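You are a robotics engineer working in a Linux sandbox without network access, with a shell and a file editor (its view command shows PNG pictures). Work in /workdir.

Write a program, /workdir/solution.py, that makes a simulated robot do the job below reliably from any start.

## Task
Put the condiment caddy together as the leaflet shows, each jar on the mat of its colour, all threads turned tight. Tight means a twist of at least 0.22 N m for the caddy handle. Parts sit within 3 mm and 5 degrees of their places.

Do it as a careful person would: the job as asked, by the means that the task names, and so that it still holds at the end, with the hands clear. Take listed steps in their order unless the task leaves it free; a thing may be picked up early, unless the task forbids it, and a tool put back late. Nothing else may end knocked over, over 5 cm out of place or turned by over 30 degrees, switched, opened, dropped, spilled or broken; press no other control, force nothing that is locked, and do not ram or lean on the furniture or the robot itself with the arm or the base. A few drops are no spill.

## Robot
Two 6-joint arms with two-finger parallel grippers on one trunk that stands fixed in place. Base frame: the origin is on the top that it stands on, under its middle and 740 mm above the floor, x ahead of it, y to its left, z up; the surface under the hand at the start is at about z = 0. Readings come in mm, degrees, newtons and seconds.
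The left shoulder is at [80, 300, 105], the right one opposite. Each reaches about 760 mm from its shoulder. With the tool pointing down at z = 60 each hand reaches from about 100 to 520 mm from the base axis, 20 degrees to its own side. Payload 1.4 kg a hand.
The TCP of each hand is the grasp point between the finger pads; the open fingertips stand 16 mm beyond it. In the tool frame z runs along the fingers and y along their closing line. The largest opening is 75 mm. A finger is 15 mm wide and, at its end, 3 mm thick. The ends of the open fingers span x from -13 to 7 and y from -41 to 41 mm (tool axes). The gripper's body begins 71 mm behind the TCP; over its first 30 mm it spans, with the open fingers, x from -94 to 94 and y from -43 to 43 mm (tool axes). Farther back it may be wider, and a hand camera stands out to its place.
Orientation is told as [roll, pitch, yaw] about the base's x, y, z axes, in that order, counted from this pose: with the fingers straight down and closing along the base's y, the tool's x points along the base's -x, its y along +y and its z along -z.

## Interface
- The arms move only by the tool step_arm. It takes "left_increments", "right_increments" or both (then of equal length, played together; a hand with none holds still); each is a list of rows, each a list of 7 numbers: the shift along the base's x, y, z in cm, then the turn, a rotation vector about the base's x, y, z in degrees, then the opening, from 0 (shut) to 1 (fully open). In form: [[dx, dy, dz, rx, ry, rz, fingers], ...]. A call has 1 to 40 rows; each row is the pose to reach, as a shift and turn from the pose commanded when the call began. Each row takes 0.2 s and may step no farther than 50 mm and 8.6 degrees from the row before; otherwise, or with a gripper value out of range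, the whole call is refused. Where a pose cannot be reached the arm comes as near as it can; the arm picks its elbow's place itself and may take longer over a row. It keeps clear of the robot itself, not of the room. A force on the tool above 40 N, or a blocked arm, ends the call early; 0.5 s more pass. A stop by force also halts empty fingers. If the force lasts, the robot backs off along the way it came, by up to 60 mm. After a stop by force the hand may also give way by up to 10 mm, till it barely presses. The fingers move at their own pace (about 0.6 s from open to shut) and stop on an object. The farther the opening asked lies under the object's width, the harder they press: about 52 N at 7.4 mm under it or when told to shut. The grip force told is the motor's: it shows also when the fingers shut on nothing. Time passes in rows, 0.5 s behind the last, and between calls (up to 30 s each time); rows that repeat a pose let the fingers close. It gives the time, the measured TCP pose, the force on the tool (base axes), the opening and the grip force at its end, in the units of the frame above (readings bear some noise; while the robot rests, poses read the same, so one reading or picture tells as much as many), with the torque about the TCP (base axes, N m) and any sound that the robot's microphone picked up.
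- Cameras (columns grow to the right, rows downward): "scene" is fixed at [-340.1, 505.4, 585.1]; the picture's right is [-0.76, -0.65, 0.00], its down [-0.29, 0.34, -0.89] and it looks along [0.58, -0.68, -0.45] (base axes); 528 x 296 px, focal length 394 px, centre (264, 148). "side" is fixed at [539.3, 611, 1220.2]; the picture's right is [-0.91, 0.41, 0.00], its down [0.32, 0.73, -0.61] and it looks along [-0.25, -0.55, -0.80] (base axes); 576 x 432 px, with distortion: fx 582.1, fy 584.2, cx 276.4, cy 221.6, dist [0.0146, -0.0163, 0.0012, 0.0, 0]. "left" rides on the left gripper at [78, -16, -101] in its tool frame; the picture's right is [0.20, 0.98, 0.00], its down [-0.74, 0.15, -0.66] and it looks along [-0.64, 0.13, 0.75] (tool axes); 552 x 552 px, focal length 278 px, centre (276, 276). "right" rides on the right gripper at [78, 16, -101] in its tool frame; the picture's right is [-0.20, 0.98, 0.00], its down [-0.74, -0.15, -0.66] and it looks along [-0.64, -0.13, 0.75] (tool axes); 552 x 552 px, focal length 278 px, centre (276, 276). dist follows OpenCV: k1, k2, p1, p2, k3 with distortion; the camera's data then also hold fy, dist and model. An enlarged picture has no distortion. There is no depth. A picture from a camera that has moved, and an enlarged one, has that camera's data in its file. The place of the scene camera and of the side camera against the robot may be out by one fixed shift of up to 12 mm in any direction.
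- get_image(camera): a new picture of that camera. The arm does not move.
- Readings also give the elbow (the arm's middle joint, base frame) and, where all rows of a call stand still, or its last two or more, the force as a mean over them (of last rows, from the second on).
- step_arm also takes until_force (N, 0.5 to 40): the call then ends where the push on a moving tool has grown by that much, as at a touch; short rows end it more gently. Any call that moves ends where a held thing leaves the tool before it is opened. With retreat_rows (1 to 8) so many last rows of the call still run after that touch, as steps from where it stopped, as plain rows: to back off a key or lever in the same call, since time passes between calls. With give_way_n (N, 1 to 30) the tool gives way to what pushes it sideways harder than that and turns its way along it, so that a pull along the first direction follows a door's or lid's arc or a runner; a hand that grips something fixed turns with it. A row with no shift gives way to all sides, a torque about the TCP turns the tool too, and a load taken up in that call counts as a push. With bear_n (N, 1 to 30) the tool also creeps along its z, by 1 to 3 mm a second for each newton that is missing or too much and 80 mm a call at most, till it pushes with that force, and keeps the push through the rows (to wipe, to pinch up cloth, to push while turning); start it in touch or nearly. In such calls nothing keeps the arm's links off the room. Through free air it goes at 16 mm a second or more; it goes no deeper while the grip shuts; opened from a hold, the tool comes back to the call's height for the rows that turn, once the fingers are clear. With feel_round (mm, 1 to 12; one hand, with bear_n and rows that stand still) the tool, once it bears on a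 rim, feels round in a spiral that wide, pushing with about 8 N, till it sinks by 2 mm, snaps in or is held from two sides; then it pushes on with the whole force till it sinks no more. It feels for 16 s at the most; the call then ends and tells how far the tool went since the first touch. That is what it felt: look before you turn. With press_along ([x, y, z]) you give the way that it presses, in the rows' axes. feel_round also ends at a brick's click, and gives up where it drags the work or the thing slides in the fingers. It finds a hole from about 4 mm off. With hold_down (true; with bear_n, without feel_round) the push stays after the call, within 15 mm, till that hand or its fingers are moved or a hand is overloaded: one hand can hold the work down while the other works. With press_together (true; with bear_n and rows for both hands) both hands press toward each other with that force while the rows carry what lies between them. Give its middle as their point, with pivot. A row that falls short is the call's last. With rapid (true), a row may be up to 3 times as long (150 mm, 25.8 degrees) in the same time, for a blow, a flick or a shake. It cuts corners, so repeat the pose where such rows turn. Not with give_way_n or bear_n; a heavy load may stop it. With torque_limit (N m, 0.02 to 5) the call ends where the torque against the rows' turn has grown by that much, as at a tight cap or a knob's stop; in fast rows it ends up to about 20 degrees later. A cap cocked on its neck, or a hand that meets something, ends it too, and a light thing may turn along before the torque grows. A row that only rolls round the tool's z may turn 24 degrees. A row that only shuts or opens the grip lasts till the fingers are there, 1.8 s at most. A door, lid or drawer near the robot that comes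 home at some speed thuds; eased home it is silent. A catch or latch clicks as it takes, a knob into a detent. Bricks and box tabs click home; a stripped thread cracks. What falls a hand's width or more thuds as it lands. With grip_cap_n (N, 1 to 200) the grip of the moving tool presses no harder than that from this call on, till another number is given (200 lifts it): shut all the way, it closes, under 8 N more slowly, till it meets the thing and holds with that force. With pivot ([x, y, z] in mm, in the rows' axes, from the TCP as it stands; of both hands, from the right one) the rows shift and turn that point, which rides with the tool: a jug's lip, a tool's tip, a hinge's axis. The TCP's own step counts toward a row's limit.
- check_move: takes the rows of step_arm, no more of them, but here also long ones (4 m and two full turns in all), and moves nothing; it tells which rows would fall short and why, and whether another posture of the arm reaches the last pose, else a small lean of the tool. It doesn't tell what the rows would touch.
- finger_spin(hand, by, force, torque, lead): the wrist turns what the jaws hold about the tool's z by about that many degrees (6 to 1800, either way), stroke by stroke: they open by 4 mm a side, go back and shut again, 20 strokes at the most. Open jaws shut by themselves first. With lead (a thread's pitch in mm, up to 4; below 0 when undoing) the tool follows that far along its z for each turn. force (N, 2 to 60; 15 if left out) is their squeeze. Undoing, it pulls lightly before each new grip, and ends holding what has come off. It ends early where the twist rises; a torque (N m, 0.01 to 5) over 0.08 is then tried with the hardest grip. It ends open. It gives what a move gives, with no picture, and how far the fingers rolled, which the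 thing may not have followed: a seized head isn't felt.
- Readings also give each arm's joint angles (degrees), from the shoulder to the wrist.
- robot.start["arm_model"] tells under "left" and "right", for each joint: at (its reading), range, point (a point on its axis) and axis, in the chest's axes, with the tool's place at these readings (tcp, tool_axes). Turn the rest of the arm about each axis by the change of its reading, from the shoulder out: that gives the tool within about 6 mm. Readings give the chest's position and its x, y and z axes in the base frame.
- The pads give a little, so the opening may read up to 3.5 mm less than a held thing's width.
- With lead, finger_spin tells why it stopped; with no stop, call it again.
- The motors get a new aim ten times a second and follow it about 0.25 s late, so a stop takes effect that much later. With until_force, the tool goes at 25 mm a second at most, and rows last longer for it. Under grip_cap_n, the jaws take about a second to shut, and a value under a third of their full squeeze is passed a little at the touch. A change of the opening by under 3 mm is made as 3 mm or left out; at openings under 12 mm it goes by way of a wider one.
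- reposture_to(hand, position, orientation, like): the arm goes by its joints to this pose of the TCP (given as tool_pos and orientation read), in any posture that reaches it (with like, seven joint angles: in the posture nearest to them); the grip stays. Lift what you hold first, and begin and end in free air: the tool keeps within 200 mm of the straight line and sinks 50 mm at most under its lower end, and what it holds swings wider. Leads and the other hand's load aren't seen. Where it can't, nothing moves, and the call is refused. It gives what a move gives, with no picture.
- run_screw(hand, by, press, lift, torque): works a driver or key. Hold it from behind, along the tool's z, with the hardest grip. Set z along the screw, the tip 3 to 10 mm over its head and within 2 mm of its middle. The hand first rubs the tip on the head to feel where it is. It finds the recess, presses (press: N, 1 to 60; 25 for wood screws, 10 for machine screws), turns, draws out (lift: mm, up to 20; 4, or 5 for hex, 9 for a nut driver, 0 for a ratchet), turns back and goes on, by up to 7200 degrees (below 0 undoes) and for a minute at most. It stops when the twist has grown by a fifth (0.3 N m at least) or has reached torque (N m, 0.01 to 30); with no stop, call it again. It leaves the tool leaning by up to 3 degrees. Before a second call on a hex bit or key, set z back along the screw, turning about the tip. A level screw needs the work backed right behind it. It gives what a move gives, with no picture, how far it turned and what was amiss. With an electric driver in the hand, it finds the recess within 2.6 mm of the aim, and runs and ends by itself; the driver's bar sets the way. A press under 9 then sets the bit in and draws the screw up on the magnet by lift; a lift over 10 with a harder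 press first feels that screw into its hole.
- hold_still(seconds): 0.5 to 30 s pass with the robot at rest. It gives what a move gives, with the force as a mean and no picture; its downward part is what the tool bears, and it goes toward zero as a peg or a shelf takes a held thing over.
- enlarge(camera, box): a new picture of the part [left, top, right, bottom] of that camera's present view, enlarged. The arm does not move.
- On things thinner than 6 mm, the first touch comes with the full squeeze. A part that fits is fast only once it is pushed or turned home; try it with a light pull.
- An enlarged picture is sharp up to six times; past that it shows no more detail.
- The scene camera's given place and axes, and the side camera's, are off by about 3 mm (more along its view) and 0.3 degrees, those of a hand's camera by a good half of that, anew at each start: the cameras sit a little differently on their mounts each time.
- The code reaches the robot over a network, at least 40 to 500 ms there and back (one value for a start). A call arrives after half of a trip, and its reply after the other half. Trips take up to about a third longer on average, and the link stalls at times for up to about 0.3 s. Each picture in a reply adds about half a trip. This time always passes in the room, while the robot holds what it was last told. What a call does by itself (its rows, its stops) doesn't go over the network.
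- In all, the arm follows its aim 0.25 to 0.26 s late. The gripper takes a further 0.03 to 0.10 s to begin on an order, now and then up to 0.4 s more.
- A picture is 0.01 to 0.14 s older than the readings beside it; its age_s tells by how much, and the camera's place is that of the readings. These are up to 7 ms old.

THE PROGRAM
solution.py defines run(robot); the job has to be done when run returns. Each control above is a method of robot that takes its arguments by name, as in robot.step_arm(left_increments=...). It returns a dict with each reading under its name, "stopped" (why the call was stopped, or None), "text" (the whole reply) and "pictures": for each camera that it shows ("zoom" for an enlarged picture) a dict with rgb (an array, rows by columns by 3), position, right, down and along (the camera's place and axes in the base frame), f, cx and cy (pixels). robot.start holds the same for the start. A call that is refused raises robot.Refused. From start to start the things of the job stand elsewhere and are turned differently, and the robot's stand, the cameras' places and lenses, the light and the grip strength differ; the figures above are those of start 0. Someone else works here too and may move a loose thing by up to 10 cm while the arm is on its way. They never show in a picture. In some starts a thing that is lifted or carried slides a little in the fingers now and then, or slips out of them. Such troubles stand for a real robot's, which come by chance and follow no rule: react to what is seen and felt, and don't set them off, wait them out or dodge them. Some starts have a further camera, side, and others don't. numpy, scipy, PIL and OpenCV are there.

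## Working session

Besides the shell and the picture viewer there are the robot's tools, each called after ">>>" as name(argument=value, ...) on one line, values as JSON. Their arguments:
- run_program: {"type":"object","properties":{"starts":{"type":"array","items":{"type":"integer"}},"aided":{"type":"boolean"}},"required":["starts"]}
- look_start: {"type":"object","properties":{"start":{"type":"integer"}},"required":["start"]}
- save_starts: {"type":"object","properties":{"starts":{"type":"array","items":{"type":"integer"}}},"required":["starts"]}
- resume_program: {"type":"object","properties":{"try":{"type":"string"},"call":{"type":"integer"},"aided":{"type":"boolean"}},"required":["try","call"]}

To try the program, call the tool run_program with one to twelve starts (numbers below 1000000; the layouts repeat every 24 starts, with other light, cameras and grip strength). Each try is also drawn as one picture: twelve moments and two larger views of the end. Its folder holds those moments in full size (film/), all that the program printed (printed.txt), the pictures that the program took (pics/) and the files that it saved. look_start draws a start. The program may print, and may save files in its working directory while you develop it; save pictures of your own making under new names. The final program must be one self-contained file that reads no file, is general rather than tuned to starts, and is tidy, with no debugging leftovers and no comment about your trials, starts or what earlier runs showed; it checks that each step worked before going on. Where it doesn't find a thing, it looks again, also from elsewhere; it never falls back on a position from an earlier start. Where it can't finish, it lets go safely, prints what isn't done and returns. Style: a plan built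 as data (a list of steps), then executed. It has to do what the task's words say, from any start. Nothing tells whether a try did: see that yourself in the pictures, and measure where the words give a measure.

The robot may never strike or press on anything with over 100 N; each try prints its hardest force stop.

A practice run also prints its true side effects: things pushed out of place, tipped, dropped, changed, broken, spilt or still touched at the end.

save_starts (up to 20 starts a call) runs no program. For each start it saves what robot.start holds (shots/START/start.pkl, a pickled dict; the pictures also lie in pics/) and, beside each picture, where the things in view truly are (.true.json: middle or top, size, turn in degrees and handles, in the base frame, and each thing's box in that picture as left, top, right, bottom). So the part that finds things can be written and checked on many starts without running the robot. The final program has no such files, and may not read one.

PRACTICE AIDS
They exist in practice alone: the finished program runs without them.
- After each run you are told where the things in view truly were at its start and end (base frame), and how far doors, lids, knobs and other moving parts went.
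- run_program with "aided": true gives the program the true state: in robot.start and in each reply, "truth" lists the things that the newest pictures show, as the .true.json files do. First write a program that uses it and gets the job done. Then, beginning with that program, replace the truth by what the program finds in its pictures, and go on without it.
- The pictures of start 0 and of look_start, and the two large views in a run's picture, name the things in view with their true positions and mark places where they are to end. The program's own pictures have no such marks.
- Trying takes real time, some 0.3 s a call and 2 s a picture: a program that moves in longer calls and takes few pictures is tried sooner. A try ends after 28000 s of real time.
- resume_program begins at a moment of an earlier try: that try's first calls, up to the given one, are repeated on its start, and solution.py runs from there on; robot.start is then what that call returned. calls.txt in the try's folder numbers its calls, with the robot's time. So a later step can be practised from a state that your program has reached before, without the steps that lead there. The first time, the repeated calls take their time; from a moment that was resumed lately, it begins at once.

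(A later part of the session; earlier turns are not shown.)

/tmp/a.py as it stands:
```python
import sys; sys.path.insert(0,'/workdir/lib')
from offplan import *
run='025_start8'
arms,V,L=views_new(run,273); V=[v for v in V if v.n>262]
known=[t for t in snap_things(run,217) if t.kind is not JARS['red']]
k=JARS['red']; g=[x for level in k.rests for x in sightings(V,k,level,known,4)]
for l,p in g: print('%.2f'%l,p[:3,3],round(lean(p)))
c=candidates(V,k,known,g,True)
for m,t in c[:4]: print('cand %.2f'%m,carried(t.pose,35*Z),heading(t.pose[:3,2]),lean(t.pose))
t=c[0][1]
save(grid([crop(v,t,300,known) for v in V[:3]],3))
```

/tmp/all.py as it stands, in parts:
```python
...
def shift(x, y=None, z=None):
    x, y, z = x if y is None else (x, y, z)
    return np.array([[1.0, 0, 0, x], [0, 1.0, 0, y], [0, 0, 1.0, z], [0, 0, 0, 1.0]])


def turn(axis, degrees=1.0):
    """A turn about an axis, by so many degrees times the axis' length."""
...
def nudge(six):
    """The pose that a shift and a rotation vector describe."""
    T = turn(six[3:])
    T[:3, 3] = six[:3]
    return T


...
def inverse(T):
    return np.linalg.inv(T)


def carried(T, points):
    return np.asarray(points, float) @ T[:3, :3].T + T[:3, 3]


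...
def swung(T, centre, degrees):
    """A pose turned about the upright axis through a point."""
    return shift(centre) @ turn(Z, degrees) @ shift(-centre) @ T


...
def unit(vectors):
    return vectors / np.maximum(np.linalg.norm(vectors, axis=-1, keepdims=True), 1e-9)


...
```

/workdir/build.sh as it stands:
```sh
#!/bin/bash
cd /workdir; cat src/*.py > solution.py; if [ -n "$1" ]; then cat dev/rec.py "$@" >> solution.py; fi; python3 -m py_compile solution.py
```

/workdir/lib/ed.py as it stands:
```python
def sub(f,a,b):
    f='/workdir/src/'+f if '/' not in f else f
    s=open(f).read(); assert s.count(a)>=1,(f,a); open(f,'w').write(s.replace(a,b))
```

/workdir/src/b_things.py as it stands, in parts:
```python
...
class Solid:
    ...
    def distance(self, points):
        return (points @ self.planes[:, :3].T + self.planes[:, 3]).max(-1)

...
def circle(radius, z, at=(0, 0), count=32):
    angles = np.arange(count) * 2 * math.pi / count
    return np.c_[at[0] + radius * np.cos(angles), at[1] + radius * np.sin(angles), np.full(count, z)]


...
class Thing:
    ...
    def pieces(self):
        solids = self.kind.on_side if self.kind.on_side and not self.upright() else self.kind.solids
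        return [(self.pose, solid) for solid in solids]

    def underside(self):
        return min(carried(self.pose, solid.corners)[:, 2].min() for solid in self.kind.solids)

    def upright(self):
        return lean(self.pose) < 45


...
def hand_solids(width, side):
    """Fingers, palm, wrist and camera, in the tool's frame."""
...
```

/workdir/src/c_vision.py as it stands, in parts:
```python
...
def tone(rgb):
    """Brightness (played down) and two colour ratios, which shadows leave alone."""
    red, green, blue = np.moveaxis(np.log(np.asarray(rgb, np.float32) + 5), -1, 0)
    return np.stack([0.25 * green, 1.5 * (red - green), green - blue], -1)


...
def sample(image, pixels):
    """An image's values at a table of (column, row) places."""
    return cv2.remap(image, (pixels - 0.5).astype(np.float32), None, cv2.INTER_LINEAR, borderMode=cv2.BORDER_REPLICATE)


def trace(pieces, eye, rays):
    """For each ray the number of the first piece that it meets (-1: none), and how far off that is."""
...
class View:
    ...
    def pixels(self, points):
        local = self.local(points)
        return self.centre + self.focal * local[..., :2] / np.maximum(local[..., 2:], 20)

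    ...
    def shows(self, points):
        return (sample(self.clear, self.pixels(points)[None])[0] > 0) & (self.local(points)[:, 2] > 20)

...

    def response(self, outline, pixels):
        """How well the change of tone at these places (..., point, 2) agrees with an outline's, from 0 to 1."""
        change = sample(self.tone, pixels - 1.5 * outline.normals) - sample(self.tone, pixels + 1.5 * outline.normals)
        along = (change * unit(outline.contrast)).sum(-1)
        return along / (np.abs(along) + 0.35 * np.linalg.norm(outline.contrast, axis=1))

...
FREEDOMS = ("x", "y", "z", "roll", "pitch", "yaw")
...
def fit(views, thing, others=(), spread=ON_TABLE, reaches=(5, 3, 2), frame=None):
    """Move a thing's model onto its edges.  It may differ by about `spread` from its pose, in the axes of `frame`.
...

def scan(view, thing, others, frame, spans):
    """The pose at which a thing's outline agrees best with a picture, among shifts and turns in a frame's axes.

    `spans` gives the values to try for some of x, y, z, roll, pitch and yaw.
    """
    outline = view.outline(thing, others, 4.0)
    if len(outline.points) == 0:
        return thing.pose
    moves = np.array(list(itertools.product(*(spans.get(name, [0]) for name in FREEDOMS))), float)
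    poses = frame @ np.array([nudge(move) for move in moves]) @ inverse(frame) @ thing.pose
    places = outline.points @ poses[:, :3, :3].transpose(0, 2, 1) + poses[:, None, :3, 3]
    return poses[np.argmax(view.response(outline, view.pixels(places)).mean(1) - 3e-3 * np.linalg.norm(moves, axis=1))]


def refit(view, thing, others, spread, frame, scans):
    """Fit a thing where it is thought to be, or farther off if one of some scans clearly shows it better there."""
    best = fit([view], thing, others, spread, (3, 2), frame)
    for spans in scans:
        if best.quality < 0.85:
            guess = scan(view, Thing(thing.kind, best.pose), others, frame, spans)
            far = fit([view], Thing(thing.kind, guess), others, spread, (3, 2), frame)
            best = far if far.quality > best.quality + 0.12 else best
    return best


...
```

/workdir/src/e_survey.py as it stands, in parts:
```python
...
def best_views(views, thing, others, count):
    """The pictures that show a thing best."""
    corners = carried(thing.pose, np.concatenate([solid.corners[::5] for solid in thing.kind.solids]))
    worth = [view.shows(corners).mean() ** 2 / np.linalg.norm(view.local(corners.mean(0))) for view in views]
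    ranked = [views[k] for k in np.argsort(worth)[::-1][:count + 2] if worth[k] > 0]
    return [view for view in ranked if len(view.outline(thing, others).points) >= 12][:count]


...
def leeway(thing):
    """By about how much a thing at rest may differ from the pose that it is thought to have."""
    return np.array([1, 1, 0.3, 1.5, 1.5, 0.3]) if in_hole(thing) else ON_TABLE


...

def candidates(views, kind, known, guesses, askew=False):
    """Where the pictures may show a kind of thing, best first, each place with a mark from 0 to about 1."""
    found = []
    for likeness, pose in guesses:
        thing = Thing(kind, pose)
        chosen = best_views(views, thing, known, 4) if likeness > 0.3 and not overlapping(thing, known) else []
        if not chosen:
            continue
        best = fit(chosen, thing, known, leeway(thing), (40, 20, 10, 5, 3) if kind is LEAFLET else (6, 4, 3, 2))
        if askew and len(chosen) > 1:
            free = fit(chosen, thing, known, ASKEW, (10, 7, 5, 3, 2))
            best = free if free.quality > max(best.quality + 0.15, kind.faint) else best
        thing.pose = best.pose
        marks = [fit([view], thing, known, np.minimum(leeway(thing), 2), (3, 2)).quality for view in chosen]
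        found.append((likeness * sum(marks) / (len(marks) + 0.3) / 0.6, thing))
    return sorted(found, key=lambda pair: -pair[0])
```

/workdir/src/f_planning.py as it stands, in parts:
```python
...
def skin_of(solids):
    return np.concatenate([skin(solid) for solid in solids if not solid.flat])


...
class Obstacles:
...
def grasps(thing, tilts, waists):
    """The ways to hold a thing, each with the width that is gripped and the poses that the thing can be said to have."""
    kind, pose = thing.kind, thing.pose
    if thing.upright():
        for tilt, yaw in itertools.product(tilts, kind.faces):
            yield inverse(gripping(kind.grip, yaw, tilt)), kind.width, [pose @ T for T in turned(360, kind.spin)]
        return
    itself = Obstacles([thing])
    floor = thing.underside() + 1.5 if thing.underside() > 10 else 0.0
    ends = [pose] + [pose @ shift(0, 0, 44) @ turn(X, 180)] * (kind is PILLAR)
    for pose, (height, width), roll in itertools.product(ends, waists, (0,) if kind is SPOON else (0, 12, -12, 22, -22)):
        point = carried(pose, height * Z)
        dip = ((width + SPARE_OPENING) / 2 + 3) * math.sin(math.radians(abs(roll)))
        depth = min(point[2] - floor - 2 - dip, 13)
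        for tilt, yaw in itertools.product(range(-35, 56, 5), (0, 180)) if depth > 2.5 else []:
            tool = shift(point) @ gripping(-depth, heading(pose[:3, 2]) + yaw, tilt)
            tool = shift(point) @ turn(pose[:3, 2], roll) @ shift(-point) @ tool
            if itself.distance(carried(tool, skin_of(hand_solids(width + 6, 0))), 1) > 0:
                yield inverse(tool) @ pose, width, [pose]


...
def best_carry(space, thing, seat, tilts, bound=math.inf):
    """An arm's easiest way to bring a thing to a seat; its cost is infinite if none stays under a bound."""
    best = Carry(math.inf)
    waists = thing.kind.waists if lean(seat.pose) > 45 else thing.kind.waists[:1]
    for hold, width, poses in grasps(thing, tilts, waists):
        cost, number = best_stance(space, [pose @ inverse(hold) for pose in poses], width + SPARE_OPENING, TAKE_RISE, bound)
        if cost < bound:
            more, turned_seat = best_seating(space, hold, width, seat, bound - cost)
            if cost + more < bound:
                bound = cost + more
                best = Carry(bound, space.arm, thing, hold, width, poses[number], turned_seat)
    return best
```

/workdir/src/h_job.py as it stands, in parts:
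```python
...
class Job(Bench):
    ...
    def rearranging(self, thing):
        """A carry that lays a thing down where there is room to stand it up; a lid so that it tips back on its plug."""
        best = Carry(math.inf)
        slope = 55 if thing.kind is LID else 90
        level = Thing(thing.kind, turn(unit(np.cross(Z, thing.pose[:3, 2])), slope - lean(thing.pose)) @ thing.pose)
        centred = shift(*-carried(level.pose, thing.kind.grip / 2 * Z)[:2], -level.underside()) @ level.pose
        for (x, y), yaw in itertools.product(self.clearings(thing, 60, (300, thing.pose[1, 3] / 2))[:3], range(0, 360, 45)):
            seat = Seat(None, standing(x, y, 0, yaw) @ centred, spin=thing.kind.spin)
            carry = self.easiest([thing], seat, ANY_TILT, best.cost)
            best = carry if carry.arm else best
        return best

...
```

```bash
cd /workdir && python3 - <<'E'
import sys; sys.path.insert(0,'lib')
from ed import sub
f='src/c_vision.py'
sub(f,'''    def response(self, outline, pixels):
        """How well the change of tone at these places (..., point, 2) agrees with an outline's, from 0 to 1."""
        change = sample(self.tone, pixels - 1.5 * outline.normals) - sample(self.tone, pixels + 1.5 * outline.normals)
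''','''    def response(self, outline, pixels, reach=1.5):
        """How well the change of tone at these places (..., point, 2) agrees with an outline's, from 0 to 1."""
        change = sample(self.tone, pixels - reach * outline.normals) - sample(self.tone, pixels + reach * outline.normals)
''')
sub(f,'''def scan(view, thing, others, frame, spans):
    """The pose at which a thing's outline agrees best with a picture, among shifts and turns in a frame's axes.

    `spans` gives the values to try for some of x, y, z, roll, pitch and yaw.
    """
    outline = view.outline(thing, others, 4.0)
    if len(outline.points) == 0:
        return thing.pose
    moves = np.array(list(itertools.product(*(spans.get(name, [0]) for name in FREEDOMS))), float)
    poses = frame @ np.array([nudge(move) for move in moves]) @ inverse(frame) @ thing.pose
    places = outline.points @ poses[:, :3, :3].transpose(0, 2, 1) + poses[:, None, :3, 3]
    return poses[np.argmax(view.response(outline, view.pixels(places)).mean(1) - 3e-3 * np.linalg.norm(moves, axis=1))]
''','''def scan(views, thing, others, frame, spans, reach=1.5):
    """How well a thing's outline agrees with pictures at best, and at which pose, among shifts and turns in a frame.

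    `spans` gives the values to try for some of x, y, z, roll, pitch and yaw.
    """
    moves = np.array(list(itertools.product(*(spans.get(name, [0]) for name in FREEDOMS))), float)
    poses = frame @ np.array([nudge(move) for move in moves]) @ inverse(frame) @ thing.pose
    agreement = -3e-3 * np.linalg.norm(moves, axis=1)
    for view in views:
        outline = view.outline(thing, others, 4.0)
        if len(outline.points):
            places = outline.points @ poses[:, :3, :3].transpose(0, 2, 1) + poses[:, None, :3, 3]
            agreement += view.response(outline, view.pixels(places), reach).mean(1) / len(views)
    return agreement.max(), poses[agreement.argmax()]
''')
sub(f,"guess = scan(view, Thing(thing.kind, best.pose), others, frame, spans)","_, guess = scan([view], Thing(thing.kind, best.pose), others, frame, spans)")
f='src/b_things.py'
sub(f,'''    def underside(self):
        return min(carried(self.pose, solid.corners)[:, 2].min() for solid in self.kind.solids)
''','''    def corners(self):
        return carried(self.pose, np.concatenate([solid.corners for solid in self.kind.solids]))

    def middle(self):
        return (self.corners().min(0) + self.corners().max(0)) / 2

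    def underside(self):
        return self.corners()[:, 2].min()
''')
f='src/e_survey.py'
sub(f,"corners = carried(thing.pose, np.concatenate([solid.corners[::5] for solid in thing.kind.solids]))","corners = thing.corners()[::3]")
sub(f,'''def candidates(views, kind, known, guesses, askew=False):''','''def realigned(views, thing, others):
    """The best pose near a lying thing's, whichever way it points."""
    middle, spans = thing.middle(), dict.fromkeys("xy", range(-24, 25, 3))
    return max((scan(views, Thing(thing.kind, swung(thing.pose, middle, angle)), others, shift(middle), spans, 3.5)
                for angle in range(0, 360, 12)), key=lambda pair: pair[0])[1]


def candidates(views, kind, known, guesses, askew=False):''')
sub(f,'''        best = fit(chosen, thing, known, leeway(thing), (40''','''        if askew and not thing.upright():
            thing.pose = realigned(chosen, thing, known)
        best = fit(chosen, thing, known, leeway(thing), (40''')
f='src/f_planning.py'
sub(f,"    itself = Obstacles([thing])\n","")
sub(f,'''            if itself.distance(carried(tool, skin_of(hand_solids(width + 6, 0))), 1) > 0:
                yield inverse(tool) @ pose, width, [pose]
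''','''            yield inverse(tool) @ pose, width, [pose]
''')
sub(f,'''        if cost < bound:
            more, turned_seat''','''        if cost < bound and Obstacles([Thing(thing.kind, hold)]).distance(skin_of(hand_solids(width + 6, 0)), 1) > 0:
            more, turned_seat''')
f='src/h_job.py'
sub(f,"centred = shift(*-carried(level.pose, thing.kind.grip / 2 * Z)[:2], -level.underside()) @ level.pose","centred = shift(*-level.middle()[:2], -level.underside()) @ level.pose")
E
timeout 500 python3 /tmp/a.py; timeout 300 python3 lib/dryall.py 0 025_start8
```

```text
0.47 [ 265. -317.    0.] 0
0.42 [ 286. -305.    0.] 0
0.40 [ 262. -293.    0.] 0
0.35 [ 313. -320.    0.] 0
0.60 [ 294.5 -347.3   26. ] 90
0.51 [ 274. -309.   26.] 90
0.51 [ 270.2 -329.1   26. ] 90
0.46 [ 274. -325.   26.] 90
cand 0.66 [ 281.6 -325.3   26.4] -133.4790307947444 90.03458720756382
cand 0.56 [ 281.6 -325.5   26.3] -133.14477344621406 90.04906597483348
cand 0.51 [ 289.8 -316.7   26.4] 46.65344701658336 89.92433891750463
cand 0.13 [ 285.3 -309.6   34.8] -113.39477901791865 0.023110846629147353
025_start8
   pillar 1         r 2.9 [235.  -0.   0.] [384.  -0.   0.]  6.1s 1.0s 
   pillar 2         r 4.4 [475.  24.  20.] [369.  -3.  20.]  5.0s 0.9s 
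   pillar 3         r 5.3 [431.  83.   0.] [273.   6.   0.]  5.1s 0.9s 
   pillar 4         r 7.5 [262.  30.  45.] [143. -17. -45.] spot [ 180. -360.] 25.1s 0.6s 
   pillar 4         r 3.5 [134. -33.   0.] [256.  -4.   0.]  0.8s 0.7s 
   ring plate       r 2.7 [500.  -9.  20.] [313.  30.  20.]  0.5s 0.7s 
   green jar        r 1.8 [221.  10.   0.] [314.  -4.   0.]  1.0s 0.6s 
   brown jar        r 2.6 [414.  13.  10.] [376.   6.  10.]  1.2s 0.7s 
   red jar          r 2.2 [177. -10.  -0.] [254. -21.   0.]  0.7s 0.4s 
   white jar        r 3.3 [305. -37.  -0.] [329. -12.   0.]  1.7s 0.7s 
   lid on the green r 1.5 [280.  -1.  -0.] [314.  -4.   0.]  2.0s 1.5s 
   lid on the brown r 2.0 [357.  -7.  10.] [376.   6.  10.]  1.1s 1.1s 
   lid on the red j l 4.5 [261.   8.  30.] [499.   4.  30.]  0.6s 0.6s 
   lid on the white l 0.5 [163.  21.  -0.] [242.   0.   0.] spot [180.  90.] 4.5s 0.7s 
   lid on the white r 1.5 [408.   2.   0.] [329.   3.   0.]  0.7s 1.1s 
   spoon 1          r 4.7 [336.  -3.  20.] [428.   5.  20.]  0.8s 0.6s 
   spoon 2          r 5.6 [357.  19.  10.] [348.  27.  10.]  0.7s 0.6s 
   spoon 3          r 7.8 [338.   5.  10.] [321.   1.  10.]  1.9s 0.4s 
   spoon 4          r 1.1 [344.  12.  10.] [200.  -4.  10.]  0.5s 0.4s 
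   handle           r 9.4 [ 532. -101.  -35.] [411.   3.  52.] spot [210.  90.] 9.2s 2.5s 
   handle           r 3.1 [414.   6.  30.] [312.   7.  30.]  0.2s 0.3s 
  total 86s
```

View /workdir/pics/m1.png

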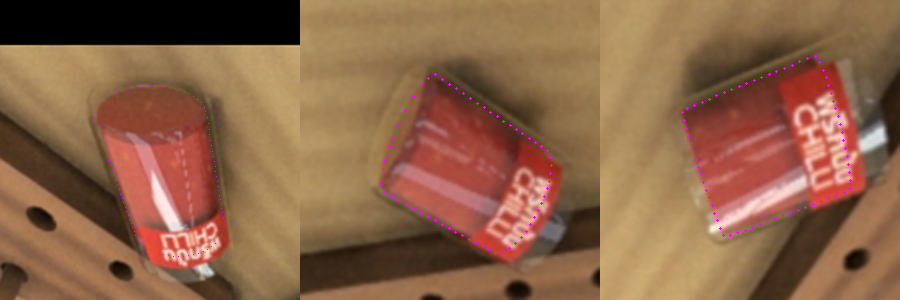

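```bash
cd /workdir && python3 - <<'E'
import sys; sys.path.insert(0,'lib')
from ed import sub
f='src/e_survey.py'
sub(f,'''def candidates(views, kind, known, guesses, askew=False):''','''def mouth_first(views, jar):
    """A lying jar's contents look the same from both ends; its mouth is where the empty glass glints."""
    def glint(pose):
        glass = carried(pose, np.concatenate([circle(25, z, count=48) for z in range(60, 72, 2)]))
        marks = []
        for view in views:
            free = view.shows(glass) & (trace(jar.pieces()[:1], view.camera[:3, 3], unit(glass - view.camera[:3, 3]))[0] < 0)
            marks += list(np.abs(sample(cv2.Laplacian(view.tone[..., 0], cv2.CV_32F), view.pixels(glass)[None]))[0, free])
        return np.mean(marks or [0])

    return max(jar.pose, jar.pose @ shift(0, 0, 58) @ turn(X, 180), key=glint)


def candidates(views, kind, known, guesses, askew=False):''')
sub(f,'''        thing.pose = best.pose
''','''        thing.pose = best.pose
        if kind.on_side and not thing.upright():
            thing.pose = mouth_first(chosen, thing)
''')
E
timeout 500 python3 /tmp/a.py | grep cand; ./build.sh dev/stress.py
```

```text
cand 0.66 [ 289.8 -316.6   26.4] 46.52096920525562 89.96541279243618
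cand 0.57 [ 289.8 -316.7   26.3] 46.855226553785954 89.95093402516653
cand 0.51 [ 289.8 -316.7   26.4] 46.65344701658336 89.92433891750463
cand 0.13 [ 285.3 -309.6   34.8] -113.39477901791865 0.023110846629147353
```

>>> run_program(starts=[24,25,26,27,28,30,33,34], aided=true)

```text
start 24: the program ran to its end; ended at 1785 s after 694 calls; force stops 0; side effects: none; picture: runs/026_start24/film.png
truly, at the start (base frame, mm): caddy base middle [318.0, -266.0, 42.0], turned 1.0 degrees; ring plate middle [491.0, 63.0, 12.0], turned -71.0 degrees; brass pillar middle [187.0, -257.0, 22.0], turned -134.0 degrees; condiment spoon middle [404.0, -420.0, 69.0], turned -90.0 degrees; chilli flake jar middle [110.0, -533.0, 35.0], turned 102.0 degrees; jar lid middle [369.0, -741.0, 15.0], turned 48.0 degrees; brass pillar middle [241.0, -418.0, 22.0], turned 95.0 degrees; condiment spoon middle [404.0, -462.0, 69.0], turned -90.0 degrees; sugar jar middle [168.0, 82.0, 35.0], turned -160.0 degrees; jar lid middle [207.0, 249.0, 15.0], turned 147.0 degrees; brass pillar middle [313.0, -404.0, 22.0], turned -60.0 degrees; condiment spoon middle [404.0, -504.0, 69.0], turned -90.0 degrees; fish sauce jar middle [257.0, -71.0, 35.0], turned -120.0 degrees; jar lid middle [269.0, 87.0, 15.0], turned -106.0 degrees; brass pillar middle [381.0, -667.0, 22.0], turned 85.0 degrees; condiment spoon middle [404.0, -546.0, 69.0], turned -90.0 degrees
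truly, at the end (base frame, mm): caddy base middle [318.0, -266.0, 42.0], turned 1.0 degrees; ring plate middle [318.0, -266.0, 60.0], turned -89.0 degrees; brass pillar middle [319.0, -348.0, 35.0], turned -133.0 degrees; condiment spoon middle [399.0, -182.0, 72.0], turned 1.0 degrees; chilli flake jar middle [274.0, -309.0, 57.0], turned -180.0 degrees; jar lid middle [362.0, -221.0, 100.0], turned 123.0 degrees; brass pillar middle [399.0, -265.0, 35.0], turned 126.0 degrees; condiment spoon middle [403.0, -462.0, 69.0], turned -90.0 degrees; sugar jar middle [362.0, -310.0, 57.0], turned 126.0 degrees; jar lid middle [275.0, -310.0, 100.0], turned 72.0 degrees; brass pillar middle [236.0, -268.0, 35.0], turned -59.0 degrees; condiment spoon middle [403.0, -504.0, 69.0], turned -90.0 degrees; fish sauce jar middle [361.0, -220.0, 57.0], turned -150.0 degrees; jar lid middle [274.0, -222.0, 100.0], turned -150.0 degrees; brass pillar middle [317.0, -185.0, 35.0], turned 176.0 degrees; condiment spoon middle [435.0, -436.0, 31.0], turned 45.0 degrees
[507] FAILED lid on the white jar
[693] FAILED spoon 2
[694] END real 2579 calls 1194 cpu 743 sim 1785

start 25: the program ran to its end; ended at 1266 s after 512 calls; force stops 0; side effects: none; picture: runs/026_start25/film.png
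truly, at the start (base frame, mm): caddy base middle [370.0, -55.0, 42.0], turned 76.0 degrees; ring plate middle [393.0, 389.0, 12.0], turned 3.0 degrees; brass pillar middle [242.0, -227.0, 22.0], turned 155.0 degrees; condiment spoon middle [404.0, -220.0, 69.0], turned -90.0 degrees; chilli flake jar middle [485.0, -423.0, 35.0], turned -65.0 degrees; jar lid middle [115.0, -140.0, 15.0], turned -85.0 degrees; brass pillar middle [165.0, -255.0, 22.0], turned -97.0 degrees; condiment spoon middle [404.0, -262.0, 69.0], turned -90.0 degrees; sugar jar middle [286.0, 178.0, 35.0], turned -146.0 degrees; jar lid middle [128.0, 126.0, 15.0], turned -72.0 degrees; brass pillar middle [321.0, -474.0, 22.0], turned -140.0 degrees; condiment spoon middle [404.0, -304.0, 69.0], turned -90.0 degrees; fish sauce jar middle [122.0, 21.0, 35.0], turned 46.0 degrees; jar lid middle [420.0, 143.0, 15.0], turned -154.0 degrees; brass pillar middle [463.0, -244.0, 22.0], turned 107.0 degrees; condiment spoon middle [404.0, -346.0, 69.0], turned -90.0 degrees
truly, at the end (base frame, mm): caddy base middle [370.0, -55.0, 42.0], turned 76.0 degrees; ring plate middle [393.0, 389.0, 12.0], turned 3.0 degrees; brass pillar middle [390.0, 25.0, 35.0], turned 155.0 degrees; condiment spoon middle [404.0, -220.0, 69.0], turned -90.0 degrees; chilli flake jar middle [485.0, -423.0, 35.0], turned -65.0 degrees; jar lid middle [115.0, -140.0, 15.0], turned -85.0 degrees; brass pillar middle [291.0, -34.0, 35.0], turned -36.0 degrees; condiment spoon middle [404.0, -262.0, 69.0], turned -90.0 degrees; sugar jar middle [286.0, 178.0, 35.0], turned -146.0 degrees; jar lid middle [128.0, 126.0, 15.0], turned -72.0 degrees; brass pillar middle [391.0, -411.0, 50.0], turned -125.0 degrees;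 condiment spoon middle [404.0, -304.0, 69.0], turned -90.0 degrees; fish sauce jar middle [122.0, 21.0, 35.0], turned 46.0 degrees; jar lid middle [420.0, 143.0, 15.0], turned -154.0 degrees; brass pillar middle [450.0, -74.0, 35.0], turned 138.0 degrees; condiment spoon middle [404.0, -346.0, 69.0], turned -90.0 degrees
[511] FAILED pillar 4
[512] END real 1807 calls 865 cpu 400 sim 1266

start 26: the program ran to its end; ended at 1105 s after 503 calls; force stops 0; side effects: none; picture: runs/026_start26/film.png
truly, at the start (base frame, mm): caddy base middle [315.0, 155.0, 42.0], turned -90.0 degrees; ring plate middle [509.0, 486.0, 12.0], turned 37.0 degrees; brass pillar middle [344.0, 289.0, 22.0], turned 118.0 degrees; condiment spoon middle [404.0, -20.0, 69.0], turned -90.0 degrees; chilli flake jar middle [185.0, -89.0, 35.0], turned -80.0 degrees; jar lid middle [347.0, -273.0, 15.0], turned 167.0 degrees; brass pillar middle [453.0, -179.0, 22.0], turned -156.0 degrees; condiment spoon middle [404.0, -62.0, 69.0], turned -90.0 degrees; sugar jar middle [262.0, 3.0, 35.0], turned 174.0 degrees; jar lid middle [305.0, 423.0, 15.0], turned -25.0 degrees; brass pillar middle [451.0, 34.0, 22.0], turned -146.0 degrees; condiment spoon middle [404.0, -104.0, 69.0], turned -90.0 degrees; fish sauce jar middle [210.0, 396.0, 35.0], turned 131.0 degrees; jar lid middle [140.0, 575.0, 15.0], turned -133.0 degrees; brass pillar middle [226.0, -331.0, 22.0], turned -169.0 degrees; condiment spoon middle [404.0, -146.0, 69.0], turned -90.0 degrees
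truly, at the end (base frame, mm): caddy base middle [315.0, 155.0, 42.0], turned -90.0 degrees; ring plate middle [372.0, 403.0, 16.0], turned 38.0 degrees; brass pillar middle [398.0, 156.0, 35.0], turned 88.0 degrees; condiment spoon middle [404.0, -20.0, 69.0], turned -90.0 degrees; chilli flake jar middle [185.0, -89.0, 35.0], turned -80.0 degrees; jar lid middle [347.0, -273.0, 15.0], turned 167.0 degrees; brass pillar middle [233.0, 155.0, 35.0], turned -66.0 degrees; condiment spoon middle [404.0, -62.0, 69.0], turned -90.0 degrees; sugar jar middle [262.0, 3.0, 35.0], turned 174.0 degrees; jar lid middle [309.0, 413.0, 17.0], turned -29.0 degrees; brass pillar middle [315.0, 238.0, 35.0], turned -101.0 degrees; condiment spoon middle [404.0, -104.0, 69.0], turned -90.0 degrees; fish sauce jar middle [210.0, 396.0, 35.0], turned 131.0 degrees; jar lid middle [140.0, 575.0, 15.0], turned -133.0 degrees; brass pillar middle [314.0, 72.0, 35.0], turned -64.0 degrees; condiment spoon middle [404.0, -146.0, 69.0], turned -90.0 degrees
[502] FAILED ring plate
[503] END real 1455 calls 822 cpu 270 sim 1105

start 27: the program ran to its end; ended at 1604 s after 576 calls; force stops 0; side effects: none; picture: runs/026_start27/film.png
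truly, at the start (base frame, mm): caddy base middle [221.0, 4.0, 42.0], turned 79.0 degrees; ring plate middle [483.0, 298.0, 12.0], turned -124.0 degrees; brass pillar middle [366.0, -30.0, 22.0], turned -130.0 degrees; condiment spoon middle [404.0, -220.0, 69.0], turned -90.0 degrees; chilli flake jar middle [431.0, -85.0, 35.0], turned -60.0 degrees; jar lid middle [393.0, -494.0, 15.0], turned 39.0 degrees; brass pillar middle [462.0, -11.0, 22.0], turned -177.0 degrees; condiment spoon middle [404.0, -262.0, 69.0], turned -90.0 degrees; sugar jar middle [294.0, 313.0, 35.0], turned -125.0 degrees; jar lid middle [393.0, 80.0, 15.0], turned 106.0 degrees; brass pillar middle [448.0, -398.0, 22.0], turned 173.0 degrees; condiment spoon middle [404.0, -304.0, 69.0], turned -90.0 degrees; fish sauce jar middle [179.0, 227.0, 35.0], turned -143.0 degrees; jar lid middle [235.0, 405.0, 15.0], turned -52.0 degrees; brass pillar middle [306.0, -451.0, 22.0], turned 180.0 degrees; condiment spoon middle [404.0, -346.0, 69.0], turned -90.0 degrees
truly, at the end (base frame, mm): caddy base middle [221.0, 4.0, 42.0], turned 79.0 degrees; ring plate middle [483.0, 298.0, 12.0], turned -124.0 degrees; brass pillar middle [309.0, 175.0, 9.0], turned -125.0 degrees; condiment spoon middle [404.0, -220.0, 69.0], turned -90.0 degrees; chilli flake jar middle [431.0, -85.0, 35.0], turned -60.0 degrees; jar lid middle [393.0, -494.0, 15.0], turned 39.0 degrees; brass pillar middle [140.0, 19.0, 35.0], turned 173.0 degrees; condiment spoon middle [404.0, -262.0, 69.0], turned -90.0 degrees; sugar jar middle [294.0, 313.0, 35.0], turned -125.0 degrees; jar lid middle [393.0, 80.0, 15.0], turned 106.0 degrees; brass pillar middle [235.0, 85.0, 35.0], turned -153.0 degrees; condiment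 spoon middle [404.0, -304.0, 69.0], turned -90.0 degrees; fish sauce jar middle [179.0, 227.0, 35.0], turned -143.0 degrees; jar lid middle [235.0, 405.0, 15.0], turned -52.0 degrees; brass pillar middle [353.0, -281.0, 37.0], turned -171.0 degrees; condiment spoon middle [404.0, -346.0, 69.0], turned -90.0 degrees
[575] FAILED pillar 3
[576] END real 2112 calls 1010 cpu 529 sim 1604

start 28: the program ran to its end; ended at 2037 s after 839 calls; force stops 0; side effects: none; picture: runs/026_start28/film.png
truly, at the start (base frame, mm): caddy base middle [339.0, -117.0, 42.0], turned -84.0 degrees; ring plate middle [461.0, 188.0, 12.0], turned 18.0 degrees; brass pillar middle [488.0, -460.0, 22.0], turned -119.0 degrees; condiment spoon middle [407.0, -324.0, 69.0], turned -93.0 degrees; chilli flake jar middle [232.0, -304.0, 35.0], turned 38.0 degrees; jar lid middle [294.0, -577.0, 15.0], turned 65.0 degrees; brass pillar middle [364.0, -583.0, 22.0], turned 37.0 degrees; condiment spoon middle [405.0, -366.0, 69.0], turned -93.0 degrees; sugar jar middle [230.0, 78.0, 35.0], turned -177.0 degrees; jar lid middle [167.0, 179.0, 15.0], turned 143.0 degrees; brass pillar middle [464.0, -514.0, 22.0], turned 154.0 degrees; condiment spoon middle [402.0, -408.0, 69.0], turned -93.0 degrees; fish sauce jar middle [238.0, 402.0, 35.0], turned -160.0 degrees; jar lid middle [292.0, 265.0, 15.0], turned -5.0 degrees; brass pillar middle [186.0, -217.0, 22.0], turned 90.0 degrees; condiment spoon middle [400.0, -450.0, 69.0], turned -93.0 degrees
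truly, at the end (base frame, mm): caddy base middle [339.0, -117.0, 42.0], turned -84.0 degrees; ring plate middle [339.0, -117.0, 59.0], turned 6.0 degrees; brass pillar middle [311.0, -42.0, 31.0], turned -80.0 degrees; condiment spoon middle [429.0, -190.0, 72.0], turned -85.0 degrees; chilli flake jar middle [290.0, -78.0, 57.0], turned 29.0 degrees; jar lid middle [314.0, -608.0, 15.0], turned 62.0 degrees; brass pillar middle [347.0, -199.0, 35.0], turned 103.0 degrees; condiment spoon middle [266.0, -208.0, 72.0], turned -84.0 degrees; sugar jar middle [299.0, -166.0, 57.0], turned 158.0 degrees; jar lid middle [290.0, -79.0, 100.0], turned 132.0 degrees; brass pillar middle [258.0, -125.0, 35.0], turned -96.0 degrees; condiment spoon middle [412.0, -26.0, 72.0], turned -84.0 degrees; fish sauce jar middle [387.0, -156.0, 57.0], turned 58.0 degrees; jar lid middle [388.0, -156.0, 100.0], turned -37.0 degrees; brass pillar middle [420.0, -108.0, 35.0], turned 81.0 degrees; condiment spoon middle [249.0, -43.0, 72.0], turned 93.0 degrees
[618] FAILED lid on the white jar
[839] END real 2744 calls 1488 cpu 633 sim 2037

start 30: the program ran to its end; ended at 1282 s after 508 calls; force stops 0; side effects: none; picture: runs/026_start30/film.png
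truly, at the start (base frame, mm): caddy base middle [330.0, 273.0, 42.0], turned -82.0 degrees; ring plate middle [528.0, 576.0, 12.0], turned 145.0 degrees; brass pillar middle [265.0, 33.0, 22.0], turned -2.0 degrees; condiment spoon middle [440.0, 67.0, 69.0], turned -90.0 degrees; chilli flake jar middle [74.0, 96.0, 35.0], turned -99.0 degrees; jar lid middle [237.0, -296.0, 15.0], turned 144.0 degrees; brass pillar middle [338.0, -239.0, 22.0], turned -29.0 degrees; condiment spoon middle [440.0, 25.0, 69.0], turned -90.0 degrees; sugar jar middle [344.0, 537.0, 35.0], turned 155.0 degrees; jar lid middle [281.0, 440.0, 15.0], turned -9.0 degrees; brass pillar middle [170.0, -182.0, 22.0], turned -56.0 degrees; condiment spoon middle [440.0, -17.0, 69.0], turned -90.0 degrees; fish sauce jar middle [224.0, 670.0, 35.0], turned -25.0 degrees; brass pillar middle [440.0, -162.0, 22.0], turned 114.0 degrees; condiment spoon middle [440.0, -59.0, 69.0], turned -90.0 degrees; chilli vinegar jar middle [167.0, 209.0, 35.0], turned 10.0 degrees
truly, at the end (base frame, mm): caddy base middle [330.0, 273.0, 42.0], turned -82.0 degrees; ring plate middle [440.0, 512.0, 51.0], turned 136.0 degrees; brass pillar middle [319.0, 355.0, 35.0], turned -151.0 degrees; condiment spoon middle [440.0, 67.0, 69.0], turned -90.0 degrees; chilli flake jar middle [74.0, 96.0, 35.0], turned -99.0 degrees; jar lid middle [237.0, -296.0, 15.0], turned 144.0 degrees; brass pillar middle [411.0, 284.0, 35.0], turned 53.0 degrees; condiment spoon middle [440.0, 25.0, 69.0], turned -90.0 degrees; sugar jar middle [343.0, 537.0, 35.0], turned 155.0 degrees; jar lid middle [281.0, 440.0, 15.0], turned -9.0 degrees; brass pillar middle [340.0, 192.0, 35.0], turned 11.0 degrees; condiment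 spoon middle [440.0, -17.0, 69.0], turned -90.0 degrees; fish sauce jar middle [224.0, 670.0, 35.0], turned -25.0 degrees; brass pillar middle [248.0, 263.0, 35.0], turned -89.0 degrees; condiment spoon middle [440.0, -59.0, 69.0], turned -90.0 degrees; chilli vinegar jar middle [167.0, 209.0, 35.0], turned 10.0 degrees
[507] FAILED ring plate
[508] END real 1838 calls 876 cpu 409 sim 1282

start 33: the program ran to its end; ended at 2348 s after 869 calls; force stops 0; side effects: none; picture: runs/026_start33/film.png
truly, at the start (base frame, mm): caddy base middle [234.0, 221.0, 42.0], turned 1.0 degrees; ring plate middle [522.0, 470.0, 12.0], turned 177.0 degrees; brass pillar middle [313.0, -45.0, 22.0], turned -169.0 degrees; condiment spoon middle [404.0, -20.0, 69.0], turned -90.0 degrees; chilli flake jar middle [315.0, 45.0, 35.0], turned 87.0 degrees; jar lid middle [107.0, -163.0, 15.0], turned 177.0 degrees; brass pillar middle [246.0, 62.0, 22.0], turned 166.0 degrees; condiment spoon middle [404.0, -62.0, 69.0], turned -90.0 degrees; sugar jar middle [464.0, 164.0, 35.0], turned 99.0 degrees; jar lid middle [270.0, 531.0, 15.0], turned 176.0 degrees; brass pillar middle [206.0, -201.0, 22.0], turned -23.0 degrees; condiment spoon middle [404.0, -104.0, 69.0], turned -90.0 degrees; fish sauce jar middle [321.0, 419.0, 35.0], turned 70.0 degrees; jar lid middle [84.0, 565.0, 15.0], turned -16.0 degrees; brass pillar middle [467.0, -26.0, 22.0], turned 71.0 degrees; condiment spoon middle [404.0, -146.0, 69.0], turned -90.0 degrees
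truly, at the end (base frame, mm): caddy base middle [234.0, 221.0, 42.0], turned 1.0 degrees; ring plate middle [233.0, 220.0, 60.0], turned 91.0 degrees; brass pillar middle [152.0, 220.0, 35.0], turned 177.0 degrees; condiment spoon middle [315.0, 304.0, 72.0], turned 0.0 degrees; chilli flake jar middle [189.0, 176.0, 57.0], turned 133.0 degrees; jar lid middle [190.0, 176.0, 100.0], turned -122.0 degrees; brass pillar middle [232.0, 303.0, 35.0], turned -164.0 degrees; condiment spoon middle [316.0, 140.0, 72.0], turned 0.0 degrees; sugar jar middle [278.0, 176.0, 57.0], turned 64.0 degrees; jar lid middle [189.0, 264.0, 100.0], turned 117.0 degrees; brass pillar middle [315.0, 222.0, 35.0], turned 38.0 degrees; condiment spoon middle [152.0, 250.0, 62.0], turned 41.0 degrees; fish sauce jar middle [277.0, 264.0, 57.0], turned 32.0 degrees; jar lid middle [277.0, 265.0, 100.0], turned -120.0 degrees; brass pillar middle [235.0, 140.0, 35.0], turned 134.0 degrees; condiment spoon middle [355.0, 177.0, 5.0], turned 6.0 degrees
[681] FAILED spoon 3
[868] FAILED spoon 4
[869] END real 3120 calls 1577 cpu 953 sim 2348

start 34: the program ran to its end; ended at 2017 s after 742 calls; force stops 0; side effects: none; picture: runs/026_start34/film.png
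truly, at the start (base frame, mm): caddy base middle [342.0, -190.0, 42.0], turned -86.0 degrees; ring plate middle [443.0, 170.0, 12.0], turned -163.0 degrees; brass pillar middle [253.0, -659.0, 22.0], turned -76.0 degrees; condiment spoon middle [404.0, -420.0, 69.0], turned -90.0 degrees; chilli flake jar middle [238.0, -561.0, 35.0], turned -47.0 degrees; jar lid middle [499.0, -673.0, 15.0], turned -61.0 degrees; brass pillar middle [447.0, -461.0, 22.0], turned 115.0 degrees; condiment spoon middle [404.0, -462.0, 69.0], turned -90.0 degrees; sugar jar middle [150.0, 45.0, 35.0], turned 97.0 degrees; jar lid middle [144.0, 210.0, 15.0], turned -122.0 degrees; brass pillar middle [322.0, -532.0, 22.0], turned -126.0 degrees; condiment spoon middle [404.0, -504.0, 69.0], turned -90.0 degrees; fish sauce jar middle [76.0, -115.0, 35.0], turned 177.0 degrees; jar lid middle [160.0, -40.0, 15.0], turned 112.0 degrees; brass pillar middle [342.0, -641.0, 22.0], turned -27.0 degrees; condiment spoon middle [404.0, -546.0, 69.0], turned -90.0 degrees
truly, at the end (base frame, mm): caddy base middle [342.0, -190.0, 42.0], turned -86.0 degrees; ring plate middle [341.0, -190.0, 60.0], turned -176.0 degrees; brass pillar middle [347.0, -271.0, 35.0], turned -12.0 degrees; condiment spoon middle [429.0, -267.0, 72.0], turned -86.0 degrees; chilli flake jar middle [293.0, -149.0, 57.0], turned 46.0 degrees; jar lid middle [492.0, -664.0, 15.0], turned -62.0 degrees; brass pillar middle [424.0, -184.0, 35.0], turned 134.0 degrees; condiment spoon middle [363.0, -358.0, 5.0], turned -120.0 degrees; sugar jar middle [299.0, -237.0, 57.0], turned 40.0 degrees; jar lid middle [294.0, -149.0, 100.0], turned 138.0 degrees; brass pillar middle [260.0, -195.0, 35.0], turned -123.0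 degrees; condiment spoon middle [197.0, -289.0, 23.0], turned 85.0 degrees; fish sauce jar middle [387.0, -231.0, 57.0], turned 150.0 degrees; jar lid middle [386.0, -231.0, 100.0], turned 56.0 degrees; brass pillar middle [336.0, -109.0, 35.0], turned -172.0 degrees; condiment spoon middle [404.0, -546.0, 69.0], turned -90.0 degrees
[524] FAILED lid on the white jar
[741] FAILED spoon 2
[742] END real 2549 calls 1329 cpu 638 sim 2017
```

```bash
cd /workdir && ls && wc -l src/* && cat build.sh
```

```text
__pycache__
bak
build.sh
cal1.py
cal2.py
cal3.py
dev
exp.py
lib
pics
runs
shots
solution.py
src
start0
tr.py
  191 src/a_geometry.py
  176 src/b_things.py
  284 src/c_vision.py
  145 src/d_arm.py
  122 src/e_survey.py
  285 src/f_planning.py
  236 src/g_bench.py
  348 src/h_job.py
 1787 total
#!/bin/bash
cd /workdir; cat src/*.py > solution.py; if [ -n "$1" ]; then cat dev/rec.py "$@" >> solution.py; fi; python3 -m py_compile solution.py
```

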